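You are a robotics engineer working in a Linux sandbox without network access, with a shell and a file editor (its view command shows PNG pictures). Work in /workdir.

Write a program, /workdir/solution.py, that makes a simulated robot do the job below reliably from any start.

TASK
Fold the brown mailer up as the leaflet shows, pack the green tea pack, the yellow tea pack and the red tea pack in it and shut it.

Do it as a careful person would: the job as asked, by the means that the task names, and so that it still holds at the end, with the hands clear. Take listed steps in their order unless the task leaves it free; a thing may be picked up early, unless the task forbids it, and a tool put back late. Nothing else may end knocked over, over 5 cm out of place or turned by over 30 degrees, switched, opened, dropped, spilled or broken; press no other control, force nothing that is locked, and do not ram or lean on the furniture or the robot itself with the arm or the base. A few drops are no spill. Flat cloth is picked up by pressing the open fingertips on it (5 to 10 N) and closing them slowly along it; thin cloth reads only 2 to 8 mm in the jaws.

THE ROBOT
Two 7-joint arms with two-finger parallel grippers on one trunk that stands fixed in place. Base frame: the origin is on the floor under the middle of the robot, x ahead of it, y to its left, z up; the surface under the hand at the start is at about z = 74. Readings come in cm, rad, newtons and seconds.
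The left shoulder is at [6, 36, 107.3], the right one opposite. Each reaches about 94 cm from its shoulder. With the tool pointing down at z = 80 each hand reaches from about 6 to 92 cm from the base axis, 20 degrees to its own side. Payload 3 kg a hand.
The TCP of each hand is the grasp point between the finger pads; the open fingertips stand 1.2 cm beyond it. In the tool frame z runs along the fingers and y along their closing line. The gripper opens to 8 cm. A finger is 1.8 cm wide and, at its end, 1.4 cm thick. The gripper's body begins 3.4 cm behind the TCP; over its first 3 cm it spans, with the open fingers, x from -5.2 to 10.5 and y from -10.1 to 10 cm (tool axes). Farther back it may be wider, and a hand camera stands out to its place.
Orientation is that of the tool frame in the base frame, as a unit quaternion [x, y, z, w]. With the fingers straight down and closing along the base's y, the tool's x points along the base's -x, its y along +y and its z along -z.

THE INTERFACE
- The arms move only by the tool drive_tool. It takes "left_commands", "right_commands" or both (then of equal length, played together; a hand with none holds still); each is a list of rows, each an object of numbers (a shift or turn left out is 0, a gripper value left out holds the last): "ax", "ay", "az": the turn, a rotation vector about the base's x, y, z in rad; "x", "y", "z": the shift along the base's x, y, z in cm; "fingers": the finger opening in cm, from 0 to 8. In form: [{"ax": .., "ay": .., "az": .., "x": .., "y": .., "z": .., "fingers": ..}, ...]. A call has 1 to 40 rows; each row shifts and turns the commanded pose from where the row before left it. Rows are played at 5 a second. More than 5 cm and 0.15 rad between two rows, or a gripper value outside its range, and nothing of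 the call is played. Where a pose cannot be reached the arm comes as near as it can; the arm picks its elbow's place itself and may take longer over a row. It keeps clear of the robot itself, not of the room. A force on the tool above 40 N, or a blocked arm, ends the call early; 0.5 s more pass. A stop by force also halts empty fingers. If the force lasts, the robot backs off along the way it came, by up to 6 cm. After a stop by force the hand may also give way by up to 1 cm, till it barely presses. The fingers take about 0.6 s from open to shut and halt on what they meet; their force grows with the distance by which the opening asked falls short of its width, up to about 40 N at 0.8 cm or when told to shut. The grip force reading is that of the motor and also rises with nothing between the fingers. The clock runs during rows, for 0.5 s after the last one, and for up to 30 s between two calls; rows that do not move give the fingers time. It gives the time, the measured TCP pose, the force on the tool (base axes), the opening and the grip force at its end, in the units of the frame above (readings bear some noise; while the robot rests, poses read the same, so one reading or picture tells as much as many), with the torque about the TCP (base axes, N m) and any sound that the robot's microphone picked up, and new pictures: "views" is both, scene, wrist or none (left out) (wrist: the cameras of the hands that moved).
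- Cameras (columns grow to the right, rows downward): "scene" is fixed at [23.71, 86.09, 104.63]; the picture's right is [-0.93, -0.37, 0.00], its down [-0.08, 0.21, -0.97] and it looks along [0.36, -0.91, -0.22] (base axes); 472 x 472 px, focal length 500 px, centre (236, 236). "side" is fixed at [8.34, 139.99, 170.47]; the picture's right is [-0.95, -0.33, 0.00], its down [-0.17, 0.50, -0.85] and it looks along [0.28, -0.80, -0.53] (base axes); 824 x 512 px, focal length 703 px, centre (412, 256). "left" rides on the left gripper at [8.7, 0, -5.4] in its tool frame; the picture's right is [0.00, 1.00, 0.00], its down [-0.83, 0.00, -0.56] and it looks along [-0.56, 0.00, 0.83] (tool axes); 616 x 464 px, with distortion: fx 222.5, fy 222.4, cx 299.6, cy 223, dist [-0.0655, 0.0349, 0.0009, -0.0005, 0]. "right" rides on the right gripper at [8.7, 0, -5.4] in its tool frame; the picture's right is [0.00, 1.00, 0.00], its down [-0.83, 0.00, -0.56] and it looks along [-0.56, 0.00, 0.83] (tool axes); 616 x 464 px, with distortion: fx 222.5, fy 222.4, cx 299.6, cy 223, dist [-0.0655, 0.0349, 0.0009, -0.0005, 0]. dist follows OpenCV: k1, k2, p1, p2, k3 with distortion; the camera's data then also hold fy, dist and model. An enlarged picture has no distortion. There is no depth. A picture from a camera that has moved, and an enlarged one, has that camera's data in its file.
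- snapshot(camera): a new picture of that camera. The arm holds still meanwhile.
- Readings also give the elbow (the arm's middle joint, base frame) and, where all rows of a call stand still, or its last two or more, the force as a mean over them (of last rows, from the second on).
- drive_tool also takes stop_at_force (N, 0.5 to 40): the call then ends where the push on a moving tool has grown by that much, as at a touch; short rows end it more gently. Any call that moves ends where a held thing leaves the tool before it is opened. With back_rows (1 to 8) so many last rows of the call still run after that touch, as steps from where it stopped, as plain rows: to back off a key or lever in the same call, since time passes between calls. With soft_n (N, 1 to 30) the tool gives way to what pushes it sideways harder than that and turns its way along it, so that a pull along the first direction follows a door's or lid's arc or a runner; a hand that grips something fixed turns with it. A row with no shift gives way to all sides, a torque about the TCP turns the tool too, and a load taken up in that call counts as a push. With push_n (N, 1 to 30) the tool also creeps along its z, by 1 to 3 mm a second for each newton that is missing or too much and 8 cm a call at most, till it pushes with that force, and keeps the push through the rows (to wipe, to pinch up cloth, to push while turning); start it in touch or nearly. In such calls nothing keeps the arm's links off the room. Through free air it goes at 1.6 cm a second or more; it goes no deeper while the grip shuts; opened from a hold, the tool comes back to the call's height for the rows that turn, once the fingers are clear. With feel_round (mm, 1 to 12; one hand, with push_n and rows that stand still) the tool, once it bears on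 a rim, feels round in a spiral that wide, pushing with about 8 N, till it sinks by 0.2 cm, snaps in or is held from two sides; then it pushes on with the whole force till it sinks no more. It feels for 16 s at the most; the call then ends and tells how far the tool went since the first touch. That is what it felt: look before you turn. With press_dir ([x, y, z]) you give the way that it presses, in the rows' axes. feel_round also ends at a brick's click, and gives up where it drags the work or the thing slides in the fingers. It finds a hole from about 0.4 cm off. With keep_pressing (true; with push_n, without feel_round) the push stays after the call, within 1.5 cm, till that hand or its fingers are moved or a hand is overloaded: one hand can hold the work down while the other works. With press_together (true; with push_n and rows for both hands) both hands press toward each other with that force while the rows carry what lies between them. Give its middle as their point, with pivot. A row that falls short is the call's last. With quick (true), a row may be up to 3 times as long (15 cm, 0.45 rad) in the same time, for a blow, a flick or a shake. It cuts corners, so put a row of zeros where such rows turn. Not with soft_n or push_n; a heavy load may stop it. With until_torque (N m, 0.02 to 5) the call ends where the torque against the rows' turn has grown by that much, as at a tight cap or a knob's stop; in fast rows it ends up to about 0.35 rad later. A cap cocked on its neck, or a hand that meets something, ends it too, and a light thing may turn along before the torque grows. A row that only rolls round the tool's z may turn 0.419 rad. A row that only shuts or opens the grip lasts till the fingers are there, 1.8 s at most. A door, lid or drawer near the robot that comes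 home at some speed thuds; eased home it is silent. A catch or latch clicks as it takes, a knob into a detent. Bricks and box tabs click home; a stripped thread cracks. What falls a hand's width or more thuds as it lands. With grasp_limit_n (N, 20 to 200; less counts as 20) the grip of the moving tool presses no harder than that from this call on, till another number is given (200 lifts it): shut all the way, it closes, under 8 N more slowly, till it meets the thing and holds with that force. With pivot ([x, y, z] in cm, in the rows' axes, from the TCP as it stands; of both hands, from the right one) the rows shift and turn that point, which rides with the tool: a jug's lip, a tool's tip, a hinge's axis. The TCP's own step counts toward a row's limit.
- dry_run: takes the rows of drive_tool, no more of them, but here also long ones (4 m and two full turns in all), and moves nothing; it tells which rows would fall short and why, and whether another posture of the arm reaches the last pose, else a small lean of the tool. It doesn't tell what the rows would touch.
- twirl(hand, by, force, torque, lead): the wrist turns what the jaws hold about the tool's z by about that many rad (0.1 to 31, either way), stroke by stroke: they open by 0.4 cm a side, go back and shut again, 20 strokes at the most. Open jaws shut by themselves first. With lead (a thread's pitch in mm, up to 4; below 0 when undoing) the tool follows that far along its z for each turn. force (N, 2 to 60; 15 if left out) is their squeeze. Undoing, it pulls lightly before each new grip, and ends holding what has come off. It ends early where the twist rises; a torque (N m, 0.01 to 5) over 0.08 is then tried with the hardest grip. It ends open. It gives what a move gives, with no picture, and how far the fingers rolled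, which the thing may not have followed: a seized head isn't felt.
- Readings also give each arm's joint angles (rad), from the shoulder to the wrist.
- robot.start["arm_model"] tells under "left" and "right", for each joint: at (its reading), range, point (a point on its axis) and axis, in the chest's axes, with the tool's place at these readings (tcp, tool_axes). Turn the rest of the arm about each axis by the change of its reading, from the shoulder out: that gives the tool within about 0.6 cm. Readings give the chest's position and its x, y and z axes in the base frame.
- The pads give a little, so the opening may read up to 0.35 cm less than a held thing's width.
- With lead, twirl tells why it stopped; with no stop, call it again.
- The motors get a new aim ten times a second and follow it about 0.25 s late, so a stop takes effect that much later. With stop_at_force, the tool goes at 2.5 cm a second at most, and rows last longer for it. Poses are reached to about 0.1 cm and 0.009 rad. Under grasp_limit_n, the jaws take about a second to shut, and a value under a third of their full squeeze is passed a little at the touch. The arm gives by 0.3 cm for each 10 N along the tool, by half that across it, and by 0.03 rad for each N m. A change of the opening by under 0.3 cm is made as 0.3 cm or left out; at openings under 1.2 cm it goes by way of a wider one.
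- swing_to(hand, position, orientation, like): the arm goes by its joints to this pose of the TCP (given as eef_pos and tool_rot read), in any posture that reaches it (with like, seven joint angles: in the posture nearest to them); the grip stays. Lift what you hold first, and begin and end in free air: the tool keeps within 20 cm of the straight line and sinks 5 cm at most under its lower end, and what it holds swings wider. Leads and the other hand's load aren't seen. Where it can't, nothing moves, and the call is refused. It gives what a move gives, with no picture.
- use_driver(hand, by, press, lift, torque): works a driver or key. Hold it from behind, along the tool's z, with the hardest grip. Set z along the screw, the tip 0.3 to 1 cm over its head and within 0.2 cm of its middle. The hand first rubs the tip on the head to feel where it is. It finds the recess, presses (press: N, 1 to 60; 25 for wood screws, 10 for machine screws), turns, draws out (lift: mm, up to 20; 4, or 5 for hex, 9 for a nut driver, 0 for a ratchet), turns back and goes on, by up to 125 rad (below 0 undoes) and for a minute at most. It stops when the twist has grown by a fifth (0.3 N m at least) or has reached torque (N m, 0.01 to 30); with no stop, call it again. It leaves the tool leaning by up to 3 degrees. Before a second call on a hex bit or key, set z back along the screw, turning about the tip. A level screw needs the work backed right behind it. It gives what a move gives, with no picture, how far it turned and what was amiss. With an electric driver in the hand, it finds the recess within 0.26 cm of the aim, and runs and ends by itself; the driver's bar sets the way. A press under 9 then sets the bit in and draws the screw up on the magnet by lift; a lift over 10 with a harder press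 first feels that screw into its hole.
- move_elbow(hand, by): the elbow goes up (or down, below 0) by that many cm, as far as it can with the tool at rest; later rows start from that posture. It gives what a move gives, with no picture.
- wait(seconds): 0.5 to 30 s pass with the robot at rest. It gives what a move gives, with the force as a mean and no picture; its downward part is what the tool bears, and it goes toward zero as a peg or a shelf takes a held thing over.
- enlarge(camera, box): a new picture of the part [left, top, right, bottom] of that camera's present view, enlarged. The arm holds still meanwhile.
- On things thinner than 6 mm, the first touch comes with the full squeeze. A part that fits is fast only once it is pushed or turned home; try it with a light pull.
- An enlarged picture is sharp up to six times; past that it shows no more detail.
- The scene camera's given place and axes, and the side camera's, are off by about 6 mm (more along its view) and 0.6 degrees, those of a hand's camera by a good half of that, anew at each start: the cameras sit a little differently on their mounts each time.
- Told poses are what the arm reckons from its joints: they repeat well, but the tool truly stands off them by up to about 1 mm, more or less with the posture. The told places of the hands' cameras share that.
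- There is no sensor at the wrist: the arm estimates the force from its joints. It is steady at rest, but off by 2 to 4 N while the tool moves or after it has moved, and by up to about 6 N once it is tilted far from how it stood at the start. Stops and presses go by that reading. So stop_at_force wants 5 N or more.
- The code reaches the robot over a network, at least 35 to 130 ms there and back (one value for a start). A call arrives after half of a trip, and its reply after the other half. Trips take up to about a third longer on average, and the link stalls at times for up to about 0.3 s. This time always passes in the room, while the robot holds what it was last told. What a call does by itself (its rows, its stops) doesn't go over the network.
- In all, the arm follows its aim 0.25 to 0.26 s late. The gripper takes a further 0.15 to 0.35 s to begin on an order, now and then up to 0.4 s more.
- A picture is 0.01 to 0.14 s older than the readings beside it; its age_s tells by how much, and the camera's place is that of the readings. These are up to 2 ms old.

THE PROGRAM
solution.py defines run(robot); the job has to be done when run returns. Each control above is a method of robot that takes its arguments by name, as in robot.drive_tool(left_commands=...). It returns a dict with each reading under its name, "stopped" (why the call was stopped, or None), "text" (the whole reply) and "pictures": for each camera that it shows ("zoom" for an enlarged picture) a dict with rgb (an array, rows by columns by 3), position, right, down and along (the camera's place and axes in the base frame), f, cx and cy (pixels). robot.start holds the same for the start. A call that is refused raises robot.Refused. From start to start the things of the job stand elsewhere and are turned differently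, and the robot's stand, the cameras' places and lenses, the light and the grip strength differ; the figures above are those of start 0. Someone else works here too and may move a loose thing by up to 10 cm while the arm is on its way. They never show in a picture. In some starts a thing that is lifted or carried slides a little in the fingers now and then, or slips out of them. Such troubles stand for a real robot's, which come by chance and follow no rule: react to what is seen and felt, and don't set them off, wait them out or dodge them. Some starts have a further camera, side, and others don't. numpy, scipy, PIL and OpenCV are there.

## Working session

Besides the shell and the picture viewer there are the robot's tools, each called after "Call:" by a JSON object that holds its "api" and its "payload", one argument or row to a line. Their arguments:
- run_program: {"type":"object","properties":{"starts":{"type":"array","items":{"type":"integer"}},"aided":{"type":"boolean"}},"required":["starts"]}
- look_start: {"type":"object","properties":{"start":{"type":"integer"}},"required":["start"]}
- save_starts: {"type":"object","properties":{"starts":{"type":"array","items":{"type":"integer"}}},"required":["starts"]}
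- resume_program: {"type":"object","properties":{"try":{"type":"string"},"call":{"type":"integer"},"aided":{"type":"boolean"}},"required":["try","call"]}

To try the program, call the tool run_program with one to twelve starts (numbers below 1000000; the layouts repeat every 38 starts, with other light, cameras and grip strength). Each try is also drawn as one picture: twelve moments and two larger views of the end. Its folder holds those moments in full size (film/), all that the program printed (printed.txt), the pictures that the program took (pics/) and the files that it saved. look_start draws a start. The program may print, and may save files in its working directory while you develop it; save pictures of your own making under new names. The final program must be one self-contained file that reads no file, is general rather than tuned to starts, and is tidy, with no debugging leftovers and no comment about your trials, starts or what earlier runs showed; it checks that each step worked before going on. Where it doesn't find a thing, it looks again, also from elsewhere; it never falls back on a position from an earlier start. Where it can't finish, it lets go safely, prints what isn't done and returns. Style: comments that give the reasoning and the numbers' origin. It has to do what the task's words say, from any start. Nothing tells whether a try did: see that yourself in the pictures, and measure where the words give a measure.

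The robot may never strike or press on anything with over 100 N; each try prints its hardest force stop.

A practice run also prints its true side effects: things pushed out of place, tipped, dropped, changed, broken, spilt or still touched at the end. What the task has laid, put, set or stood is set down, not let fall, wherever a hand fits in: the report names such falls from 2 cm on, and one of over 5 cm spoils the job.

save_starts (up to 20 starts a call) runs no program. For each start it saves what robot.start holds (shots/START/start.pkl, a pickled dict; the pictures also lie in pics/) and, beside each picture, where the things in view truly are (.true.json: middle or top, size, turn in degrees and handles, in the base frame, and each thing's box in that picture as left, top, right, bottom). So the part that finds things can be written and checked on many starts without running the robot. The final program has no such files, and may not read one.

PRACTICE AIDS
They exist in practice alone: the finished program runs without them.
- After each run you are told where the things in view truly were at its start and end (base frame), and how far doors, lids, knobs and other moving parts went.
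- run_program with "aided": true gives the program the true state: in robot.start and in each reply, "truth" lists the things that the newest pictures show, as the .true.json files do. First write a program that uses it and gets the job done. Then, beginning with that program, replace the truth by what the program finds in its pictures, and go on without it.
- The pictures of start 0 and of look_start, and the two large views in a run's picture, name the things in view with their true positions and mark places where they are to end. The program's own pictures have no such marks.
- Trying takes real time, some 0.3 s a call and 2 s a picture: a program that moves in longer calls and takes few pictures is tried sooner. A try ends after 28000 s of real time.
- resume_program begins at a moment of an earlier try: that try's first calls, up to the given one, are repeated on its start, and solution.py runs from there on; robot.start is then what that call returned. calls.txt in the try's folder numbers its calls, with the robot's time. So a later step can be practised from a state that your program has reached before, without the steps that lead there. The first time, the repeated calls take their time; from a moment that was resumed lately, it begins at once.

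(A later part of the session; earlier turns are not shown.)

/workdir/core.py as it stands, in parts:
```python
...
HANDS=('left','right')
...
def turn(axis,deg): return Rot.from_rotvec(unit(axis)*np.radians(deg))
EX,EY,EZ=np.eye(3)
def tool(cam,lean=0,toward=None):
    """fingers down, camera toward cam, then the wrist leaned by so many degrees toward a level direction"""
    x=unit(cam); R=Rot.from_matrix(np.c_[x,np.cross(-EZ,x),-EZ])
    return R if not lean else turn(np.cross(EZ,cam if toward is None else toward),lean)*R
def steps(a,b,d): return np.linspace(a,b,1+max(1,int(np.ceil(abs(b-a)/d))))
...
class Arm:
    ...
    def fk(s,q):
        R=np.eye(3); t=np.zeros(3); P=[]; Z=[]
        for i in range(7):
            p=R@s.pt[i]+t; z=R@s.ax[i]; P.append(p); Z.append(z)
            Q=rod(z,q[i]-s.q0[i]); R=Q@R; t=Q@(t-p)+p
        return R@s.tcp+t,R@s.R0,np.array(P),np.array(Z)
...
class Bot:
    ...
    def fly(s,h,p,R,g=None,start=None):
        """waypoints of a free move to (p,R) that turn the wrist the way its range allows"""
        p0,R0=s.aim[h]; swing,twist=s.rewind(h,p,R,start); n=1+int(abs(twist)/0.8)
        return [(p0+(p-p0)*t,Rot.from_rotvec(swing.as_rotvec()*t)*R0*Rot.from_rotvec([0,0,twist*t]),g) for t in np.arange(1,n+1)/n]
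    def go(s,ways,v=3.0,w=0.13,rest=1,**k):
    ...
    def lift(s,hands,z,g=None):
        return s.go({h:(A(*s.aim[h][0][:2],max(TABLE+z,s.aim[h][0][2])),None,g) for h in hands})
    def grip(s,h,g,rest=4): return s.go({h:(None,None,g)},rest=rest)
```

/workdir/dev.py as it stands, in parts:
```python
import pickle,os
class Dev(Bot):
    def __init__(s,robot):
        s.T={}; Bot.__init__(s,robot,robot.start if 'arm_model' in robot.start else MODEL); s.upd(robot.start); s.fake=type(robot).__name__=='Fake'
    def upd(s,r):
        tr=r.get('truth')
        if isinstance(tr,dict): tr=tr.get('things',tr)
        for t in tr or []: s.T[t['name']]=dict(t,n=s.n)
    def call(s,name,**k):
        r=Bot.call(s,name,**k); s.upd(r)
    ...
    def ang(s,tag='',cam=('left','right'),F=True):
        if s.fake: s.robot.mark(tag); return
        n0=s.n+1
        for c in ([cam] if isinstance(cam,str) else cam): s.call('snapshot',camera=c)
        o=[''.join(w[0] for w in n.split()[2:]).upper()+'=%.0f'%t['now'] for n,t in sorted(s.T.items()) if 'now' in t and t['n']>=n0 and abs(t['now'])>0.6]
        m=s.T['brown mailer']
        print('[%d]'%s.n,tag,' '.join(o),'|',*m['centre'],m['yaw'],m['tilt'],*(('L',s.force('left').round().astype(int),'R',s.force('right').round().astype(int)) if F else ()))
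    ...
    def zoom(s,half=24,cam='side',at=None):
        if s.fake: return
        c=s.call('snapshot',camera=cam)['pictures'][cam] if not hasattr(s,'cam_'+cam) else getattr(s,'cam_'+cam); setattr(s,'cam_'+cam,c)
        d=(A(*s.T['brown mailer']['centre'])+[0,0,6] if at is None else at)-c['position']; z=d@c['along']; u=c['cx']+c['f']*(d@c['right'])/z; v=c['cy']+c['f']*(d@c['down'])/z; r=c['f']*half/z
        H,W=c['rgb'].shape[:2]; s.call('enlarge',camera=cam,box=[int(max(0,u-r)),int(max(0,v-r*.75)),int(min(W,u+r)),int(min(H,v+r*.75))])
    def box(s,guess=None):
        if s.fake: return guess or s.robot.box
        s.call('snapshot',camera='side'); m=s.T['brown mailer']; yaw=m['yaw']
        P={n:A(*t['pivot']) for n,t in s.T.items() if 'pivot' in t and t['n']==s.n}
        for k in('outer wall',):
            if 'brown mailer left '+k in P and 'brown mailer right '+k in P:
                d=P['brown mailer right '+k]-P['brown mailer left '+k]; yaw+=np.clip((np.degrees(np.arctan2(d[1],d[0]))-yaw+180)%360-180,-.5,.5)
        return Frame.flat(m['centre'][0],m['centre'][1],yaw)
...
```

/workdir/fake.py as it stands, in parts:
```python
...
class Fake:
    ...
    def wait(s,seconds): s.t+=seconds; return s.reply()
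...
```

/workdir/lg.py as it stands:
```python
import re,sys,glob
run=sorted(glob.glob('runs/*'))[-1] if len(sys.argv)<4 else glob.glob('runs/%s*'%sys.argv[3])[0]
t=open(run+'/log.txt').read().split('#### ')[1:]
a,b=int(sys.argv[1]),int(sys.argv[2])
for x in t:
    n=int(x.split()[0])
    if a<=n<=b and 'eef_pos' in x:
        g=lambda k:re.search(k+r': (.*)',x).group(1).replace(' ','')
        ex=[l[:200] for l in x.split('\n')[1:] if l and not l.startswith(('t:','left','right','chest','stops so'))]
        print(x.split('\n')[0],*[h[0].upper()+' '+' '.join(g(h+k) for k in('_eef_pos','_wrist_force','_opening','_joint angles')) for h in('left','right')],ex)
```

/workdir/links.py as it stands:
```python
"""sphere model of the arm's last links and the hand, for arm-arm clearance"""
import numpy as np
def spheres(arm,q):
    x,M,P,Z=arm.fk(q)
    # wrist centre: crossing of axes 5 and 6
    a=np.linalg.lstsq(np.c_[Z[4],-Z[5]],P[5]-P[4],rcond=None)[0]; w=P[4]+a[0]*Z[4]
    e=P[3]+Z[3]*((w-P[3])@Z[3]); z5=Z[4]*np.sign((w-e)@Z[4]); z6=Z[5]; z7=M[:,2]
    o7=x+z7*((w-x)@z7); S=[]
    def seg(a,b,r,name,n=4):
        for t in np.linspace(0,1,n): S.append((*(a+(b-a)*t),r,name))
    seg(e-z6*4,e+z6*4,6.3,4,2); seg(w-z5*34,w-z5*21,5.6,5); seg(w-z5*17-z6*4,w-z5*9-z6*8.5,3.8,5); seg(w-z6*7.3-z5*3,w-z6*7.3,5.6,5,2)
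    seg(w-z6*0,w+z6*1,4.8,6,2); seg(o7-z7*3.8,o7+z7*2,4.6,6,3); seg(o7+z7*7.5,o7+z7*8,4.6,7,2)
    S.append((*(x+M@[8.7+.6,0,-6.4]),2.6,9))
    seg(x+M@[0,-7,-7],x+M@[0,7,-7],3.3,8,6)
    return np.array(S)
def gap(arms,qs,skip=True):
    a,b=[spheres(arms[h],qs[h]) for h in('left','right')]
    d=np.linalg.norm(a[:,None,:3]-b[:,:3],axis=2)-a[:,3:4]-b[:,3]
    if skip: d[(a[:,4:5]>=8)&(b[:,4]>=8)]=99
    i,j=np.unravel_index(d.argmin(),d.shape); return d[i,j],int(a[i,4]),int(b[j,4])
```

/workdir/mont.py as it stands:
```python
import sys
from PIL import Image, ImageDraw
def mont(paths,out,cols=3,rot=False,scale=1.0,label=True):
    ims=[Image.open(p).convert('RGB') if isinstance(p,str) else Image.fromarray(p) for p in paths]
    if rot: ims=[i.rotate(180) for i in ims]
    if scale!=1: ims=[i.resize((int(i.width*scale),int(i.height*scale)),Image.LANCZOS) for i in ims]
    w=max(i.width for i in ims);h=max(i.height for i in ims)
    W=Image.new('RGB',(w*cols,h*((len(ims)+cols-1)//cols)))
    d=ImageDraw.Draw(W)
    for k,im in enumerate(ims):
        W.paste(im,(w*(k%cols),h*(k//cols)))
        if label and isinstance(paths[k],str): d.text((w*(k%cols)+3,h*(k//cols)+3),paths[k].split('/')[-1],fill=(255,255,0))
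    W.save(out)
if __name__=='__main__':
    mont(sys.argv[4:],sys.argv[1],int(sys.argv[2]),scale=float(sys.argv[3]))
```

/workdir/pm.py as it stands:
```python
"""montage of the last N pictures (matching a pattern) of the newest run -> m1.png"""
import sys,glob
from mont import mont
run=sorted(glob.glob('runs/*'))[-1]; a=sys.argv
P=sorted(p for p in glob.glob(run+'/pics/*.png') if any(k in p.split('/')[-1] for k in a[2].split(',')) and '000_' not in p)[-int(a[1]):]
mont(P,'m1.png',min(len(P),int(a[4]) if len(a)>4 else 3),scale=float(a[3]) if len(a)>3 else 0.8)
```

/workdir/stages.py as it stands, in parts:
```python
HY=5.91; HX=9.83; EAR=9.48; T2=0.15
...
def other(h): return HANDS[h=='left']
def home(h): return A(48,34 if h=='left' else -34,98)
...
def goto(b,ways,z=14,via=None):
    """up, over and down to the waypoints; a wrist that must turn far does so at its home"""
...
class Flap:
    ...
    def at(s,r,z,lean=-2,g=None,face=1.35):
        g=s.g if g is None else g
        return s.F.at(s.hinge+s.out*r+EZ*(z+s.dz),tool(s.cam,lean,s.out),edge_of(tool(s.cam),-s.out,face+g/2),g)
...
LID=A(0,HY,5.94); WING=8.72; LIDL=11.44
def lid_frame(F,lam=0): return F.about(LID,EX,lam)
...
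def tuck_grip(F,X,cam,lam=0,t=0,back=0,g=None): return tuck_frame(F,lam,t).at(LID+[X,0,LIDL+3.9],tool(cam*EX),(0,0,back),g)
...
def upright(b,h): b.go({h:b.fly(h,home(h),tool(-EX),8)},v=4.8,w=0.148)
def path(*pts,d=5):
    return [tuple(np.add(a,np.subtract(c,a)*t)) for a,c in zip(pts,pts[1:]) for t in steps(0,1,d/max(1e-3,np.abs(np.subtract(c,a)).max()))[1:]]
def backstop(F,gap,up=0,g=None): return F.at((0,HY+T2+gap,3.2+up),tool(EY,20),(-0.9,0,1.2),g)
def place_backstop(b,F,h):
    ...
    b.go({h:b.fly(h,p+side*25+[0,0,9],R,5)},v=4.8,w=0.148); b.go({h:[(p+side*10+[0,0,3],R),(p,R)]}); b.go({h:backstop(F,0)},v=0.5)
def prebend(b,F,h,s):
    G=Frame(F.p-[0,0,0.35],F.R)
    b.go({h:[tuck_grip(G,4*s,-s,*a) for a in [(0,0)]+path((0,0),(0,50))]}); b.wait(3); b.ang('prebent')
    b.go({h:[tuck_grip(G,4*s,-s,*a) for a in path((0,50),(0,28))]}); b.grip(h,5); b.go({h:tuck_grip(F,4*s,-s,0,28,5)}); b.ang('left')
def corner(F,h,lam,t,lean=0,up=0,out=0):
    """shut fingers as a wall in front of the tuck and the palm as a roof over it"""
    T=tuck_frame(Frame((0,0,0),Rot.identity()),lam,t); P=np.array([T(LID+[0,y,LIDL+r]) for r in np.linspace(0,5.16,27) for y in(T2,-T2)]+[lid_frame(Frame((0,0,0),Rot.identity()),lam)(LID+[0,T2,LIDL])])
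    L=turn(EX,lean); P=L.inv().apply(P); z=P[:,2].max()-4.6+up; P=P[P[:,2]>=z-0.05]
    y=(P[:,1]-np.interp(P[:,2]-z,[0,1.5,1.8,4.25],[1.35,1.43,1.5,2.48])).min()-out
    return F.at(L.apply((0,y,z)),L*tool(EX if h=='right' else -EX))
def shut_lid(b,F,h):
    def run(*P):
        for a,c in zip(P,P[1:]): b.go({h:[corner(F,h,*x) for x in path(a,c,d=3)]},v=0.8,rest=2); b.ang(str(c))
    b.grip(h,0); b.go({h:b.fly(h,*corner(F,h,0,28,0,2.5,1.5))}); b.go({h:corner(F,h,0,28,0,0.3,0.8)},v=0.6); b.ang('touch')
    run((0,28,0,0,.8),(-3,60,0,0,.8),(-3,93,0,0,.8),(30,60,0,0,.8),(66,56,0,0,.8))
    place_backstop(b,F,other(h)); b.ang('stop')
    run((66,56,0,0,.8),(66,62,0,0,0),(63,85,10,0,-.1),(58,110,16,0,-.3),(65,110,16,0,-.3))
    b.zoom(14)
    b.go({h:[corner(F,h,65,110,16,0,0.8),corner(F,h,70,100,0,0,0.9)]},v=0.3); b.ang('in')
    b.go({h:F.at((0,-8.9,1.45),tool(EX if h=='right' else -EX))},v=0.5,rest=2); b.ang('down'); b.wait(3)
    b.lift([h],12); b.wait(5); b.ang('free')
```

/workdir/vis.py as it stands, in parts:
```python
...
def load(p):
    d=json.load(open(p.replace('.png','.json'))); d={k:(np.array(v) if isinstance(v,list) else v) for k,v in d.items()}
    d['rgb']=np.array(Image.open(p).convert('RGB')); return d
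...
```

Call:
{"api": "resume_program", "payload": {
  "try": "runs/059_start26",
  "call": 342,
  "aided": true
}}

```text
start 26: the program ran to its end; ended at 591 s after 62 calls; force stops 1, the hardest at 44 N; side effects: none; picture: runs/061_start26/film.png
truly, at the start (base frame, cm): brown mailer middle [59.0, -10.0, 74.1], turned -91.0 degrees; green tea pack middle [79.3, 19.6, 75.5], turned -99.0 degrees; brown mailer inside top [59.4, -10.0, 74.3], turned -91.0 degrees; yellow tea pack middle [70.9, -37.1, 75.5], turned 90.0 degrees; red tea pack middle [87.6, -27.3, 75.5], turned 176.0 degrees; brown mailer left inner wall middle [59.3, 9.1, 74.1], turned to 0.0 degrees (shut 90.0, open 0.0); brown mailer left wall top middle [59.2, 5.9, 74.1], turned to 0.0 degrees (shut 90.0, open 0.0); brown mailer left front ear middle [50.5, 2.2, 74.1], turned to -0.0 degrees (shut 90.0, open 0.0); brown mailer left outer wall middle [59.2, 2.7, 74.1], turned to -0.0 degrees (shut 90.0, open 0.0); brown mailer left back ear middle [67.8, 2.0, 74.1], turned to 0.0 degrees (shut 90.0, open 0.0); brown mailer front wall middle [50.3, -9.9, 74.1], turned to -0.0 degrees (shut 90.0, open 0.0); brown mailer right front ear middle [50.2, -22.0, 74.1], turned to -0.0 degrees (shut 90.0, open 0.0); brown mailer right inner wall middle [58.8, -29.2, 74.1], turned to 0.0 degrees (shut 90.0, open 0.0); brown mailer right wall top middle [58.8, -26.0, 74.1], turned to 0.0 degrees (shut 90.0, open 0.0); brown mailer back wall middle [67.8, -10.1, 74.1], turned to -0.0 degrees (shut 90.0, open 0.0); brown mailer left lid wing middle [76.7, 0.6, 74.1], turned to 0.0 degrees (shut 90.0, open 0.0)
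truly, at the end (base frame, cm): brown mailer middle [57.2, 0.1, 74.1], turned -104.0 degrees; green tea pack middle [59.1, 6.2, 75.8], turned -105.0 degrees; brown mailer inside top [57.6, 0.0, 74.3], turned -104.0 degrees; yellow tea pack middle [57.8, 1.9, 75.8], turned 75.0 degrees; red tea pack middle [56.3, -4.1, 75.8], turned -105.0 degrees; brown mailer back wall middle [62.9, -1.4, 77.1], turned to 89.9 degrees (shut 90.0, open 0.0); brown mailer tuck flap middle [52.8, 1.2, 88.1], turned to 49.5 degrees (shut 90.0, open 0.0); brown mailer lid middle [59.1, -0.4, 84.1], turned to 43.5 degrees (shut 90.0, open 0.0); brown mailer front wall middle [51.5, 1.5, 77.0], turned to 90.7 degrees (shut 90.0, open 0.0); brown mailer right back ear middle [58.1, -10.0, 76.9], turned to 89.5 degrees (shut 90.0, open 0.0); brown mailer left back ear middle [62.7, 8.5, 76.9], turned to 89.5 degrees (shut 90.0, open 0.0); brown mailer right inner wall middle [55.0, -8.8, 77.1], turned to 89.0 degrees (shut 90.0, open 0.0); brown mailer left inner wall middle [59.4, 8.9, 77.1], turned to 91.9 degrees (shut 90.0, open 0.0); brown mailer right lid wing middle [55.5, -8.3, 82.8], turned to 95.4 degrees (shut 90.0, open 0.0); brown mailer left lid wing middle [59.6, 8.2, 82.8], turned to 96.2 degrees (shut 90.0, open 0.0); brown mailer right wall top middle [54.9, -9.2, 80.0], turned to 90.3 degrees (shut 90.0, open 0.0)
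truly, parts that move: brown mailer left inner wall turns from 90 (shut) to 0 (open) degrees: 0 at the start, 0 to 91.9 on the way, 91.9 at the end; brown mailer left wall top turns from 90 (shut) to 0 (open) degrees: 0 at the start, 0 to 87.4 on the way, 87.4 at the end; brown mailer left front ear turns from 90 (shut) to 0 (open) degrees: -0 at the start, -0 to 89.5 on the way, 89.5 at the end; brown mailer left outer wall turns from 90 (shut) to 0 (open) degrees: -0 at the start, -0 to 89.5 on the way, 89.5 at the end; brown mailer left back ear turns from 90 (shut) to 0 (open) degrees: 0 at the start, 0 to 89.5 on the way, 89.5 at the end; brown mailer front wall turns from 90 (shut) to 0 (open) degrees: -0 at the start, -0 to 91.3 on the way, 90.7 at the end; brown mailer right front ear turns from 90 (shut) to 0 (open) degrees: -0 at the start, -0 to 89.5 on the way, 89.5 at the end; brown mailer right inner wall turns from 90 (shut) to 0 (open) degrees: 0 at the start, 0 to 89 on the way, 89 at the end
LLW=96 LOW=90 LWT=87 L=2 RIW=89 RLW=96 RWT=90 TF=25 | 56.7 0.4 74.1 -105.0 0 L [1 2 0] R [0 0 0]
[22] (-3, 60, 0, 0, 0.8) BW=90 FW=90 LIW=92 LLW=96 LWT=87 L=1 RFE=90 RIW=89 RLW=96 RWT=90 TF=55 | 56.8 0.4 74.3 -105.0 2 L [-1  2  4] R [0 0 0]
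[25] (-3, 93, 0, 0, 0.8) BW=90 FW=90 LIW=92 LLW=96 LWT=87 L=1 RFE=90 RIW=89 RLW=96 RWT=90 TF=91 | 56.8 0.4 74.4 -105.0 2 L [0 4 2] R [0 0 0]
[28] (30, 60, 0, 0, 0.8) FW=90 LFE=90 LIW=92 LLW=96 LWT=87 L=27 RIW=89 RLW=96 ROW=90 RWT=90 TF=62 | 56.8 0.4 74.1 -105.0 0 L [1 3 1] R [0 1 1]
[31] (66, 56, 0, 0, 0.8) FW=90 LFE=90 LIW=92 LLW=96 LOW=90 LWT=87 L=64 RIW=89 RLW=95 ROW=90 RWT=90 TF=46 | 58.8 -0.1 74.1 -101.0 0 L [0 3 2] R [0 1 0]
[36] stop BW=91 FW=90 LBE=90 LIW=92 LLW=96 LOW=90 LWT=87 L=64 RBE=90 RIW=89 RLW=95 ROW=90 RWT=90 TF=48 | 56.7 0.6 74.1 -104.0 0 L [0 4 2] R [ 6  0 -1]
  !! 37 ['left hand out of reach, approached as far as the arm can: row 1 (row 1: the arm would meet the other arm; short by 0.3 cm and 0.0 rad)']
[39] (66, 62, 0, 0, 0) BW=91 FW=90 LBE=90 LIW=92 LLW=96 L=65 RBE=90 RIW=89 RLW=95 ROW=90 RWT=90 TF=51 | 56.7 0.6 74.1 -104.0 0 L [-1  3  1] R [ 7  0 -1]
  !! 40 ['left hand out of reach, approached as far as the arm can: row 1 (row 1: the arm would meet the other arm; short by 0.5 cm and 0.0 rad)']
[42] (63, 85, 10, 0, -0.1) BW=91 FW=90 LBE=90 LIW=92 LLW=96 L=64 RBE=90 RIW=89 RLW=95 ROW=90 RWT=90 TF=53 | 56.7 0.6 74.1 -104.0 0 L [0 4 0] R [ 6  0 -1]
[45] (58, 110, 16, 0, -0.3) BW=90 FW=91 LBE=90 LFE=90 LIW=92 LLW=96 L=65 RBE=90 RIW=89 RLW=95 RWT=90 TF=90 | 56.4 0.5 75.5 -104.0 13 L [-8  4  7] R [12 -2 -3]
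[48] (65, 110, 16, 0, -0.3) BW=87 FW=91 LBE=90 LFE=90 LIW=92 LLW=96 L=68 RBE=90 RIW=89 RLW=95 ROW=90 RWT=90 TF=88 | 56.4 0.4 75.2 -104.0 10 L [-14   7  15] R [15 -4 -4]
  !! 51 ['left hand out of reach, approached as far as the arm can: row 8 (row 8: the arm would meet the other arm; short by 0.2 cm and 0.07 rad)']
[53] in BW=85 FW=91 LBE=90 LFE=90 LIW=92 LLW=96 LWT=87 L=74 RBE=90 RIW=89 RLW=95 RWT=90 TF=72 | 56.3 0.4 74.8 -104.0 7 L [-14   7  13] R [14 -4 -3]
  !! 54 stopped in row 5 (left hand): the force on the tool passed its limit at 44 N (the readings are from after the stop); the commanded pose is now the measured one
[56] down BW=89 FW=91 LBE=90 LFE=90 LIW=92 LLW=96 LWT=87 L=69 RBE=90 RIW=89 RLW=95 RWT=90 TF=66 | 57.5 0.0 74.2 -104.0 0 L [-8  8  5] R [11 -1 -1]
[61] free BW=90 FW=91 LBE=90 LIW=92 LLW=96 L=44 RBE=90 RIW=89 RLW=95 RWT=90 TF=50 | 57.2 0.1 74.1 -104.0 0 L [ 2  2 -2] R [ 1  1 -1]
```

```bash
cd /workdir; python3 pm.py 2 zoom 0.75 2; head -5 runs/061_start26/printed.txt | cut -c1-200; python3 lg.py 34 54 | cut -c1-230
```

```text
[6] prebent BW=90 FW=90 LFE=90 LIW=92 LLW=96 LOW=90 LWT=87 L=2 RIW=89 RLW=96 RWT=90 TF=49 | 56.7 0.4 74.2 -105.0 0 L [ 1  2 -2] R [-5  1 12]
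[11] left BW=90 FW=90 LFE=90 LIW=92 LLW=96 LOW=90 LWT=87 L=2 RLW=96 RWT=90 TF=25 | 56.7 0.4 74.1 -105.0 0 L [ 1  2 -2] R [-3  1  0]
[19] touch BW=90 FW=90 LIW=92 LLW=96 LOW=90 LWT=87 L=2 RIW=89 RLW=96 RWT=90 TF=25 | 56.7 0.4 74.1 -105.0 0 L [1 2 0] R [0 0 0]
[22] (-3, 60, 0, 0, 0.8) BW=90 FW=90 LIW=92 LLW=96 LWT=87 L=1 RFE=90 RIW=89 RLW=96 RWT=90 TF=55 | 56.8 0.4 74.3 -105.0 2 L [-1  2  4] R [0 0 0]
[25] (-3, 93, 0, 0, 0.8) BW=90 FW=90 LIW=92 LLW=96 LWT=87 L=1 RFE=90 RIW=89 RLW=96 RWT=90 TF=91 | 56.8 0.4 74.4 -105.0 2 L [0 4 2] R [0 0 0]
34 drive_tool L [45.59,3.16,81.33] [-0.4,3.9,1.5] 0.0 [-0.056,0.503,0.684,2.306,-0.656,0.524,-0.665] R [63.69,-1.49,78.04] [6.3,-0.4,-1.1] 4.99 [0.644,0.932,-0.211,1.389,0.44,1.136,-2.649] []
37 drive_tool L [45.86,3.15,81.34] [-1.0,2.9,0.8] 0.0 [-0.056,0.506,0.682,2.299,-0.656,0.525,-0.668] R [63.68,-1.48,78.01] [7.0,-0.5,-0.8] 4.99 [0.644,0.932,-0.211,1.389,0.44,1.134,-2.649] []
40 drive_tool L [45.95,3.12,81.38] [-0.2,4.0,0.4] 0.0 [-0.056,0.508,0.684,2.293,-0.654,0.531,-0.67] R [63.66,-1.46,78.0] [6.5,-0.5,-0.6] 4.99 [0.644,0.934,-0.211,1.389,0.44,1.136,-2.649] []
43 drive_tool L [50.14,1.88,82.06] [-7.9,4.4,7.1] 0.0 [0.164,0.48,0.415,2.257,-1.044,0.302,-0.321] R [63.95,-1.64,78.03] [12.5,-2.2,-3.3] 4.99 [0.642,0.934,-0.213,1.386,0.436,1.131,-2.651] []
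46 drive_tool L [49.92,1.83,81.48] [-13.6,7.4,15.1] 0.0 [0.195,0.49,0.377,2.255,-1.103,0.276,-0.262] R [64.04,-1.73,78.03] [14.9,-4.1,-4.2] 4.99 [0.642,0.935,-0.213,1.386,0.436,1.129,-2.653] []
51 drive_tool L [48.44,2.14,81.12] [-13.5,6.8,12.8] 0.0 [0.056,0.513,0.55,2.265,-0.826,0.407,-0.529] R [63.98,-1.66,78.05] [14.1,-3.6,-3.2] 4.99 [0.642,0.934,-0.213,1.386,0.436,1.131,-2.653] []
54 drive_tool L [47.83,2.17,80.13] [-7.8,7.9,4.6] 0.44 [0.44,0.454,0.194,2.314,-0.473,0.278,-0.763] R [64.63,-1.95,78.26] [10.7,-1.0,-1.4] 4.99 [0.637,0.935,-0.216,1.375,0.431,1.129,-2.651] ['stopped in row 5 (left hand): the forc
```

View /workdir/m1.png

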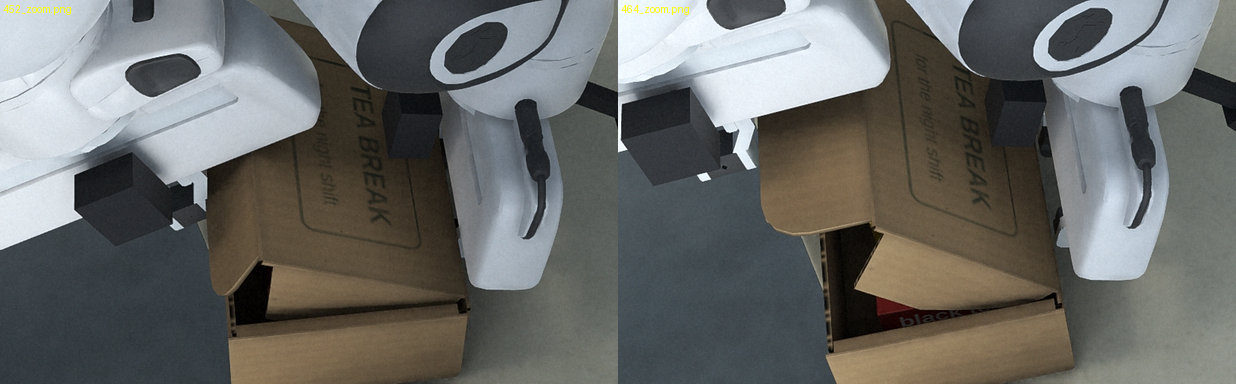

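```bash
cd /workdir; cat > /tmp/g.py <<'E'
import sys,pickle; sys.path.insert(0,'/workdir')
from core import *; from links import *
s=pickle.load(open('shots/26/start.pkl','rb')); a={h:Arm(s,h) for h in HANDS}
R=[0.644,0.932,-0.211,1.389,0.44,1.134,-2.649]
for L in [-0.056,0.506,0.682,2.299,-0.656,0.525,-0.668],[-0.056,0.508,0.684,2.293,-0.654,0.531,-0.67],[0.164,0.48,0.415,2.257,-1.044,0.302,-0.321],[0.056,0.513,0.55,2.265,-0.826,0.407,-0.529],[0.44,0.454,0.194,2.314,-0.473,0.278,-0.763]:
    q={'left':np.array(L),'right':np.array(R)}; print(gap(a,q),gap(a,q,False))
    A_,B_=spheres(a['left'],q['left']),spheres(a['right'],q['right']); d=np.linalg.norm(A_[:,None,:3]-B_[:,:3],axis=2)-A_[:,3:4]-B_[:,3]
    o={}
    for i in range(len(A_)):
        for j in range(len(B_)): k=(int(A_[i,4]),int(B_[j,4])); o[k]=min(o.get(k,99),d[i,j])
    print({k:round(float(v),1) for k,v in o.items() if v<9})
E
python3 /tmp/g.py; grep -A3 '^#### 3[4-7] ' runs/061_start26/log.txt | head -0; grep -h "elbow" runs/061_start26/log.txt | sed -n '40,44p'
```

```text
(np.float64(6.355291297339829), 6, 5) (np.float64(6.355291297339829), 6, 5)
{(6, 5): 6.4, (6, 6): 8.6, (8, 6): 8.2, (8, 7): 7.9, (8, 8): 7.8}
(np.float64(6.186983535782069), 6, 5) (np.float64(6.186983535782069), 6, 5)
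{(6, 5): 6.2, (6, 6): 8.4, (8, 6): 8.1, (8, 7): 7.8, (8, 8): 7.7}
(np.float64(4.976183309613892), 8, 6) (np.float64(4.976183309613892), 8, 6)
{(6, 5): 7.2, (7, 6): 8.6, (8, 6): 5.0, (8, 7): 5.6, (8, 8): 6.6}
(np.float64(6.139241339903249), 8, 7) (np.float64(6.139241339903249), 8, 7)
{(6, 5): 6.6, (6, 6): 8.4, (7, 6): 8.7, (8, 6): 6.6, (8, 7): 6.1, (8, 8): 6.3}
(np.float64(6.901548757334224), 8, 7) (np.float64(6.605891095419957), 8, 8)
{(6, 5): 7.3, (8, 6): 7.8, (8, 7): 6.9, (8, 8): 6.6}
right_elbow: [31.2, -19.22, 119.62]
left_elbow: [27.21, 31.99, 131.79]
right_elbow: [31.2, -19.22, 119.62]
left_elbow: [26.5, 29.19, 131.81]
right_elbow: [31.19, -19.33, 119.61]
```

```bash
cd /workdir; cat > /tmp/g.py <<'E'
import sys,pickle,glob,re; sys.path.insert(0,'/workdir')
from core import *; from links import *
s=pickle.load(open('shots/26/start.pkl','rb')); a={h:Arm(s,h) for h in HANDS}
def skel(arm,q):
    x,M,P,Z=arm.fk(q); t=np.linalg.lstsq(np.c_[Z[4],-Z[5]],P[5]-P[4],rcond=None)[0]; w=P[4]+t[0]*Z[4]
    e=P[3]+Z[3]*((w-P[3])@Z[3]); z7=M[:,2]; o7=x+z7*((w-x)@z7)
    L=lambda a,b:np.linspace(a,b,20)
    return {'fore':L(e,w),'w':L(w,o7),'7':L(o7,x-z7*10.3),'cam':L(x+M@[8.7,0,-5.4],x+M@[9,0,-7]),'hand':L(x+M@[0,-8,-7],x+M@[0,8,-7])}
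for f in sorted(glob.glob('runs/*_start26/log.txt')):
    seen=0
    for x in open(f).read().split('#### ')[1:]:
        if 'meet the other' in x and seen<4:
            seen+=1; q={h:np.array(eval(re.search(h+r'_joint angles: (.*)',x).group(1))) for h in HANDS}
            S={h:skel(a[h],q[h]) for h in HANDS}
            D=sorted((np.linalg.norm(u[:,None]-v,axis=2).min().round(1),i,j) for i,u in S['left'].items() for j,v in S['right'].items())[:3]
            print(f[5:8],x.split()[0],'%.1f %d %d'%gap(a,q),*['%s-%s %.1f'%(i,j,d) for d,i,j in D])
E
python3 /tmp/g.py
```

```text
018 19 -0.8 5 6 hand-hand 11.3 7-hand 12.7 hand-7 13.3
018 23 -0.6 5 6 hand-hand 11.4 7-hand 12.8 hand-7 13.4
018 25 -0.6 5 6 hand-hand 11.4 7-hand 12.8 hand-7 13.4
018 27 -0.6 5 6 hand-hand 11.4 7-hand 12.8 hand-7 13.4
020 2 0.6 5 6 hand-hand 10.0 7-hand 10.7 hand-7 12.7
020 3 0.6 5 6 hand-hand 10.0 7-hand 10.7 hand-7 12.7
020 5 0.4 5 6 hand-hand 9.7 7-hand 10.4 hand-7 12.4
020 8 0.5 5 6 hand-hand 9.8 7-hand 10.5 hand-7 12.4Traceback (most recent call last):
  File "/tmp/g.py", line 13, in <module>
    seen+=1; q={h:np.array(eval(re.search(h+r'_joint angles: (.*)',x).group(1))) for h in HANDS}
                                ^^^^^^^^^^^^^^^^^^^^^^^^^^^^^^^^^^^^^^^^^^^
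AttributeError: 'NoneType' object has no attribute 'group'
```

```bash
cd /workdir; sed -i "s/if 'meet the other' in x and seen<4:/if 'meet the other' in x and seen<3 and 'joint angles' in x:/" /tmp/g.py; python3 /tmp/g.py | tail -n +4
```

```text
020 2 0.6 5 6 hand-hand 10.0 7-hand 10.7 hand-7 12.7
020 3 0.6 5 6 hand-hand 10.0 7-hand 10.7 hand-7 12.7
020 5 0.4 5 6 hand-hand 9.7 7-hand 10.4 hand-7 12.4
031 42 -0.8 5 6 hand-hand 10.5 fore-hand 14.0 w-hand 14.0
031 46 -0.8 5 6 hand-hand 10.5 fore-hand 14.0 w-hand 14.0
031 78 0.6 5 8 fore-hand 16.0 w-hand 17.5 7-hand 21.3
061 37 6.4 6 5 hand-hand 13.4 hand-7 13.9 7-fore 15.2
061 40 6.1 6 5 hand-hand 13.2 hand-7 13.8 7-fore 15.0
061 51 6.4 8 7 hand-hand 12.3 hand-7 12.5 hand-fore 14.5
```

```bash
cd /workdir; python3 - <<'E'
s=open('stages.py').read()
i=s.index("def backstop("); j=s.index("def prebend(")
s=s[:i]+'''def backstop(F,gap,g=None): return F.at((0,HY+T2+gap,5.1),turn(EY,22)*tool(EY,22),(-0.9,0,1.2),g)
def place_backstop(b,F,h):
    p,R,_=backstop(F,3); side=F.R.apply(EX)
    b.go({h:b.fly(h,p+side*25+[0,0,9],R,0)},v=4.8,w=0.148); b.go({h:[(p+side*10+[0,0,3],R),(p,R)]}); b.go({h:backstop(F,0)},v=0.5)
'''+s[j:]
i=s.index("def shut_lid(")
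s=s[:i]+'''def on_ridge(F,h,lam):
    p=lid_frame(F,lam)(LID+[0,T2,LIDL]); return (p+F.R.apply((0,-7.9,-3.4)),F.R*tool(-EX))
def shut_lid(b,F,h):
    def run(*P):
        for a,c in zip(P,P[1:]): b.go({h:[corner(F,h,*x) for x in path(a,c,d=3)]},v=0.8,rest=2); b.ang(str(c))
    b.grip(h,0); b.go({h:b.fly(h,*corner(F,h,2,25,0,2.5,1.5))}); b.go({h:corner(F,h,2,25,0,0.3,0.5)},v=0.6)
    run((2,25,0,0,.5),(4,60,0,0,.5),(4,98,12,0,.5)); b.wait(3); run((4,98,12,0,.5),(32,58,0,0,.3))
    b.go({h:[on_ridge(F,h,a) for a in steps(32,68,3)]},v=0.8); b.ang('ridge')
    b.go({h:corner(F,h,68,57,12,0,0.5)},v=0.5); b.ang('lean')
    place_backstop(b,F,other(h)); b.ang('stop')
    run((68,57,12,0,.5),(67,62,12,0,0),(63,85,14,0,-.1),(58,110,18,0,-.3),(65,110,18,0,-.3))
    b.zoom(14)
    b.go({h:[corner(F,h,65,110,18,0,0.8),corner(F,h,72,100,12,0,1.0)]},v=0.3); b.ang('in')
    hh=other(h); p,R=b.aim[hh]; b.go({hh:[(p+F.R.apply((0,2,0)),R),(p+F.R.apply((22,3,8)),R)]})
    b.go({h:[F.at((0,-9.1,3),tool(-EX)),F.at((0,-9.1,1.45),tool(-EX))]},v=0.5,rest=2); b.ang('down'); b.wait(3)
    b.lift([h],12); b.wait(5); b.ang('free')
'''
open('stages.py','w').write(s)
E
sed -i "s/o=\[''.join/o=[''.join/; s/and abs(t\['now'\])>0.6\]/and abs(t['now'])>0.6 and (not s.only or any(k in n for k in s.only))]/; s/^class Dev(Bot):/class Dev(Bot):\n    only=None/" dev.py
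cat > e.py <<'E'
def run(robot):
    b=Dev(robot); b.only=('lid','tuck','back wall'); F=b.box(); h='right'
    if b.fake: goto(b,{h:tuck_grip(F,-4,1)},z=26); b.ang('pre')
    b.go({'left':b.fly('left',home('left'),tool(-EX),8)},v=4.8,w=0.148)
    prebend(b,F,h,-1); b.lift([h],22); upright(b,h); b.lift(['left'],27); shut_lid(b,F,'left'); b.zoom(14)
E
./mk; python3 fake.py 56.7 0.3 -104 | cut -c1-100 | tail -11
```

```text
(32, 58, 0, 0, 0.3) L 0.80 j4 R 9.00 j0 hand-hand 20.7 links 21.0 body-z 13.9 t=44
ridge          L 0.67 j4 R 9.00 j0 hand-hand 21.0 links 21.3 body-z 10.4 t=47
lean           L 0.65 j4 R 9.00 j0 hand-hand 22.3 links 22.9 body-z 6.8 t=49
stop           L 9.00 j0 R 0.45 j4 hand-hand 5.9 links 10.6 body-z 3.9 t=59
(67, 62, 12, 0, 0) L 0.66 j4 R 9.00 j0 hand-hand 5.1 links 9.8 body-z 7.0 t=60
(63, 85, 14, 0, -0.1) L 0.68 j4 R 9.00 j0 hand-hand 3.6 links 8.3 body-z 7.2 t=62
(58, 110, 18, 0, -0.3) L 0.72 j4 R 9.00 j0 hand-hand 2.6 links 6.8 body-z 7.6 t=65
(65, 110, 18, 0, -0.3) L 0.76 j6 R 9.00 j0 hand-hand 2.3 links 6.9 body-z 6.8 t=67
in             L 0.76 j6 R 9.00 j0 hand-hand 2.5 links 7.2 body-z 6.5 t=69
down           L 0.77 j4 R 0.68 j2 hand-hand 5.2 links 10.0 body-z 3.9 t=74
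free           L 0.78 j4 R 9.00 j0 hand-hand 13.8 links 20.7 body-z 8.4 t=83
```

Call:
{"api": "resume_program", "payload": {
  "try": "runs/059_start26",
  "call": 342,
  "aided": true
}}

```text
start 26: the program ran to its end; ended at 603 s after 65 calls; force stops 0; side effects: none; picture: runs/062_start26/film.png
truly, at the start (base frame, cm): brown mailer middle [59.0, -10.0, 74.1], turned -91.0 degrees; green tea pack middle [79.3, 19.6, 75.5], turned -99.0 degrees; brown mailer inside top [59.4, -10.0, 74.3], turned -91.0 degrees; yellow tea pack middle [70.9, -37.1, 75.5], turned 90.0 degrees; red tea pack middle [87.6, -27.3, 75.5], turned 176.0 degrees; brown mailer left inner wall middle [59.3, 9.1, 74.1], turned to 0.0 degrees (shut 90.0, open 0.0); brown mailer left wall top middle [59.2, 5.9, 74.1], turned to 0.0 degrees (shut 90.0, open 0.0); brown mailer left front ear middle [50.5, 2.2, 74.1], turned to -0.0 degrees (shut 90.0, open 0.0); brown mailer left outer wall middle [59.2, 2.7, 74.1], turned to -0.0 degrees (shut 90.0, open 0.0); brown mailer left back ear middle [67.8, 2.0, 74.1], turned to 0.0 degrees (shut 90.0, open 0.0); brown mailer front wall middle [50.3, -9.9, 74.1], turned to -0.0 degrees (shut 90.0, open 0.0); brown mailer right front ear middle [50.2, -22.0, 74.1], turned to -0.0 degrees (shut 90.0, open 0.0); brown mailer right inner wall middle [58.8, -29.2, 74.1], turned to 0.0 degrees (shut 90.0, open 0.0); brown mailer right wall top middle [58.8, -26.0, 74.1], turned to 0.0 degrees (shut 90.0, open 0.0); brown mailer back wall middle [67.8, -10.1, 74.1], turned to -0.0 degrees (shut 90.0, open 0.0); brown mailer left lid wing middle [76.7, 0.6, 74.1], turned to 0.0 degrees (shut 90.0, open 0.0)
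truly, at the end (base frame, cm): brown mailer middle [61.6, -1.2, 74.1], turned -107.0 degrees; green tea pack middle [63.9, 5.1, 75.8], turned -109.0 degrees; brown mailer inside top [62.0, -1.4, 74.3], turned -107.0 degrees; yellow tea pack middle [62.2, 0.6, 75.8], turned 73.0 degrees; red tea pack middle [60.7, -5.4, 75.8], turned -106.0 degrees; brown mailer front wall middle [56.0, 0.4, 77.0], turned to 90.1 degrees (shut 90.0, open 0.0); brown mailer tuck flap middle [59.7, -0.7, 89.1], turned to 83.0 degrees (shut 90.0, open 0.0); brown mailer right lid wing middle [60.4, -9.8, 84.1], turned to 95.3 degrees (shut 90.0, open 0.0); brown mailer right wall top middle [58.9, -10.4, 80.0], turned to 90.2 degrees (shut 90.0, open 0.0); brown mailer right back ear middle [62.0, -11.3, 76.9], turned to 89.5 degrees (shut 90.0, open 0.0); brown mailer right outer wall middle [58.8, -10.7, 77.1], turned to 89.5 degrees (shut 90.0, open 0.0); brown mailer left front ear middle [61.2, 8.8, 76.9], turned to 89.5 degrees (shut 90.0, open 0.0); brown mailer right inner wall middle [59.0, -10.0, 77.1], turned to 89.1 degrees (shut 90.0, open 0.0); brown mailer lid middle [64.6, -2.2, 85.0], turned to 28.7 degrees (shut 90.0, open 0.0); brown mailer left lid wing middle [65.2, 6.5, 84.1], turned to 96.1 degrees (shut 90.0, open 0.0); brown mailer left wall top middle [64.3, 7.9, 80.0], turned to 87.3 degrees (shut 90.0, open 0.0)
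truly, parts that move: brown mailer left inner wall turns from 90 (shut) to 0 (open) degrees: 0 at the start, 0 to 92 on the way, 92 at the end; brown mailer left wall top turns from 90 (shut) to 0 (open) degrees: 0 at the start, 0 to 87.4 on the way, 87.3 at the end; brown mailer left front ear turns from 90 (shut) to 0 (open) degrees: -0 at the start, -0 to 89.5 on the way, 89.5 at the end; brown mailer left outer wall turns from 90 (shut) to 0 (open) degrees: -0 at the start, -0 to 89.5 on the way, 89.5 at the end; brown mailer left back ear turns from 90 (shut) to 0 (open) degrees: 0 at the start, 0 to 0 on the way, 0 at the end; brown mailer front wall turns from 90 (shut) to 0 (open) degrees: -0 at the start, -0 to 90.1 on the way, 90.1 at the end; brown mailer right front ear turns from 90 (shut) to 0 (open) degrees: -0 at the start, -0 to 89.5 on the way, 89.5 at the end; brown mailer right inner wall turns from 90 (shut) to 0 (open) degrees: 0 at the start, 0 to 89.1 on the way, 89.1 at the end
[6] prebent BW=90 LLW=96 L=2 RLW=96 TF=49 | 56.7 0.4 74.2 -105.0 0 L [ 1  2 -2] R [-5  1 12]
[11] left BW=90 LLW=96 L=2 RLW=96 TF=25 | 56.7 0.4 74.1 -105.0 0 L [ 1  2 -2] R [-3  1  0]
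[20] (4, 60, 0, 0, 0.5) BW=90 LLW=96 L=3 RLW=96 TF=59 | 56.7 0.4 74.2 -105.0 0 L [-1  3  3] R [0 0 0]
[23] (4, 98, 12, 0, 0.5) BW=90 LLW=96 L=2 RLW=96 TF=98 | 56.8 0.4 74.2 -105.0 0 L [-2  3  2] R [0 0 0]
[27] (32, 58, 0, 0, 0.3) LLW=96 L=26 RLW=96 TF=65 | 56.8 0.4 74.1 -105.0 0 L [-1  3  7] R [1 1 0]
[30] ridge LLW=96 L=66 RLW=96 TF=55 | 58.0 0.1 74.1 -103.0 0 L [3 1 0] R [1 0 0]
[33] lean LLW=96 L=63 RLW=96 TF=55 | 58.5 0.0 74.1 -102.0 0 L [0 3 1] R [1 1 0]
[38] stop BW=91 LLW=96 L=52 RLW=95 TF=102 | 57.4 0.1 74.1 -103.0 0 L [-9  5  8] R [19 -4 -1]
[41] (67, 62, 12, 0, 0) BW=91 LLW=96 L=48 RLW=95 TF=108 | 57.4 0.1 74.2 -103.0 0 L [-14   7  13] R [20 -4 -1]
[44] (63, 85, 14, 0, -0.1) BW=91 LLW=96 L=37 RLW=95 TF=121 | 57.4 0.1 74.1 -103.0 0 L [-12   6  16] R [20 -4 -1]
[47] (58, 110, 18, 0, -0.3) BW=90 LLW=96 L=18 RLW=95 TF=143 | 56.7 0.3 74.2 -105.0 0 L [-2  4  3] R [ 8 -1  1]
[50] (65, 110, 18, 0, -0.3) BW=90 LLW=96 L=19 RLW=95 TF=150 | 56.7 0.3 74.2 -105.0 0 L [-1  4  5] R [ 8 -1  1]
[55] in BW=90 LLW=96 L=22 RLW=95 TF=147 | 56.6 0.4 74.1 -105.0 0 L [0 3 0] R [ 6 -1  0]
[59] down LLW=96 L=35 RLW=95 TF=85 | 61.6 -1.2 74.1 -107.0 0 L [2 3 0] R [ 3  1 -1]
[64] free LLW=96 L=29 RLW=95 TF=83 | 61.6 -1.2 74.1 -107.0 0 L [ 2  4 -2] R [ 3  2 -1]
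```

```bash
cd /workdir; cat > /tmp/g2.py <<'E'
import sys,pickle,glob,re,itertools; sys.path.insert(0,'/workdir')
from core import *
s=pickle.load(open('shots/26/start.pkl','rb')); a={h:Arm(s,h) for h in HANDS}
def fr(arm,q):
    x,M,P,Z=arm.fk(q); t=np.linalg.lstsq(np.c_[Z[4],-Z[5]],P[5]-P[4],rcond=None)[0]; w=P[4]+t[0]*Z[4]
    e=P[3]+Z[3]*((w-P[3])@Z[3]); z7=M[:,2]; o7=x+z7*((w-x)@z7); return w,Z[4]*np.sign((w-e)@Z[4]),Z[5],o7,z7
bad=[];good=[]
for f in sorted(glob.glob('runs/*_start26/log.txt')):
    for x in open(f).read().split('#### ')[1:]:
        if 'joint angles' not in x: continue
        q={h:np.array(eval(re.search(h+r'_joint angles: (.*)',x).group(1))) for h in HANDS}
        S=[fr(a[h],q[h]) for h in HANDS]
        if np.linalg.norm(S[0][0]-S[1][0])<38: (bad if 'meet the other' in x else good).append((f[5:8],S))
print(len(bad),len(good)); pickle.dump((bad,good),open('/tmp/bg.pkl','wb'))
def g(S,off,r5,ln,r6,o6):
    L=lambda a,b:np.linspace(a,b,8); C=[]
    for w,z5,z6,o7,z7 in S:
        C.append((np.r_[L(w-z6*off-z5*ln,w-z6*off),L(w,o7-z7*o6),L(o7,o7+z7*8)],np.r_[[r5]*8,[r6]*8,[5]*8]))
    return (np.linalg.norm(C[0][0][:,None]-C[1][0],axis=2)-C[0][1][:,None]-C[1][1]).min()
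B=[bad[i] for i in range(0,len(bad),max(1,len(bad)//14))]+bad[-3:]; res=[]
for P in itertools.product((0,2,4,6),(6,7.5,9),(20,32),(5,6.5,8),(0,3)):
    v=np.array([g(S,*P) for _,S in B]); res.append((v.max()-v.min(),P,v.round(1)))
print([n for n,_ in B])
for r in sorted(res,key=lambda r:r[0])[:4]: print(r, round(min(g(S,*r[1]) for _,S in good),1))
E
python3 /tmp/g2.py
```

```text
25 1145
['018', '018', '018', '018', '020', '020', '020', '020', '020', '020', '020', '020', '020', '020', '020', '020', '020', '020', '031', '031', '031', '031', '061', '061', '061', '061', '061', '061']
(np.float64(8.3023364204148), (4, 6, 32, 5, 0), array([0.6, 0.8, 0.8, 0.8, 2.1, 2.1, 2. , 2.1, 2.1, 2.1, 2. , 2. , 2. ,
       2.1, 2. , 2.1, 2.1, 2.1, 1.5, 1.5, 8.9, 8.9, 7.9, 7.7, 8. , 7.9,
       7.7, 8. ])) 0.8
(np.float64(8.3023364204148), (4, 7.5, 32, 5, 0), array([-0.9, -0.7, -0.7, -0.7,  0.6,  0.6,  0.5,  0.6,  0.6,  0.6,  0.5,
        0.5,  0.5,  0.6,  0.5,  0.6,  0.6,  0.6, -0. , -0. ,  7.4,  7.4,
        6.4,  6.2,  6.5,  6.4,  6.2,  6.5])) -0.7
(np.float64(8.3023364204148), (4, 9, 32, 5, 0), array([-2.4, -2.2, -2.2, -2.2, -0.9, -0.9, -1. , -0.9, -0.9, -0.9, -1. ,
       -1. , -1. , -0.9, -1. , -0.9, -0.9, -0.9, -1.5, -1.5,  5.9,  5.9,
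        4.9,  4.7,  5. ,  4.9,  4.7,  5. ])) -2.2
(np.float64(8.386581444377256), (4, 6, 32, 5, 3), array([0.5, 0.7, 0.7, 0.7, 2.1, 2.1, 2. , 2.1, 2.1, 2.1, 2. , 2. , 2. ,
       2.1, 2. , 2.1, 2.1, 2.1, 0.9, 0.9, 8.9, 8.9, 7.3, 7.1, 7.6, 7.3,
       7.1, 7.6])) 0.7
```

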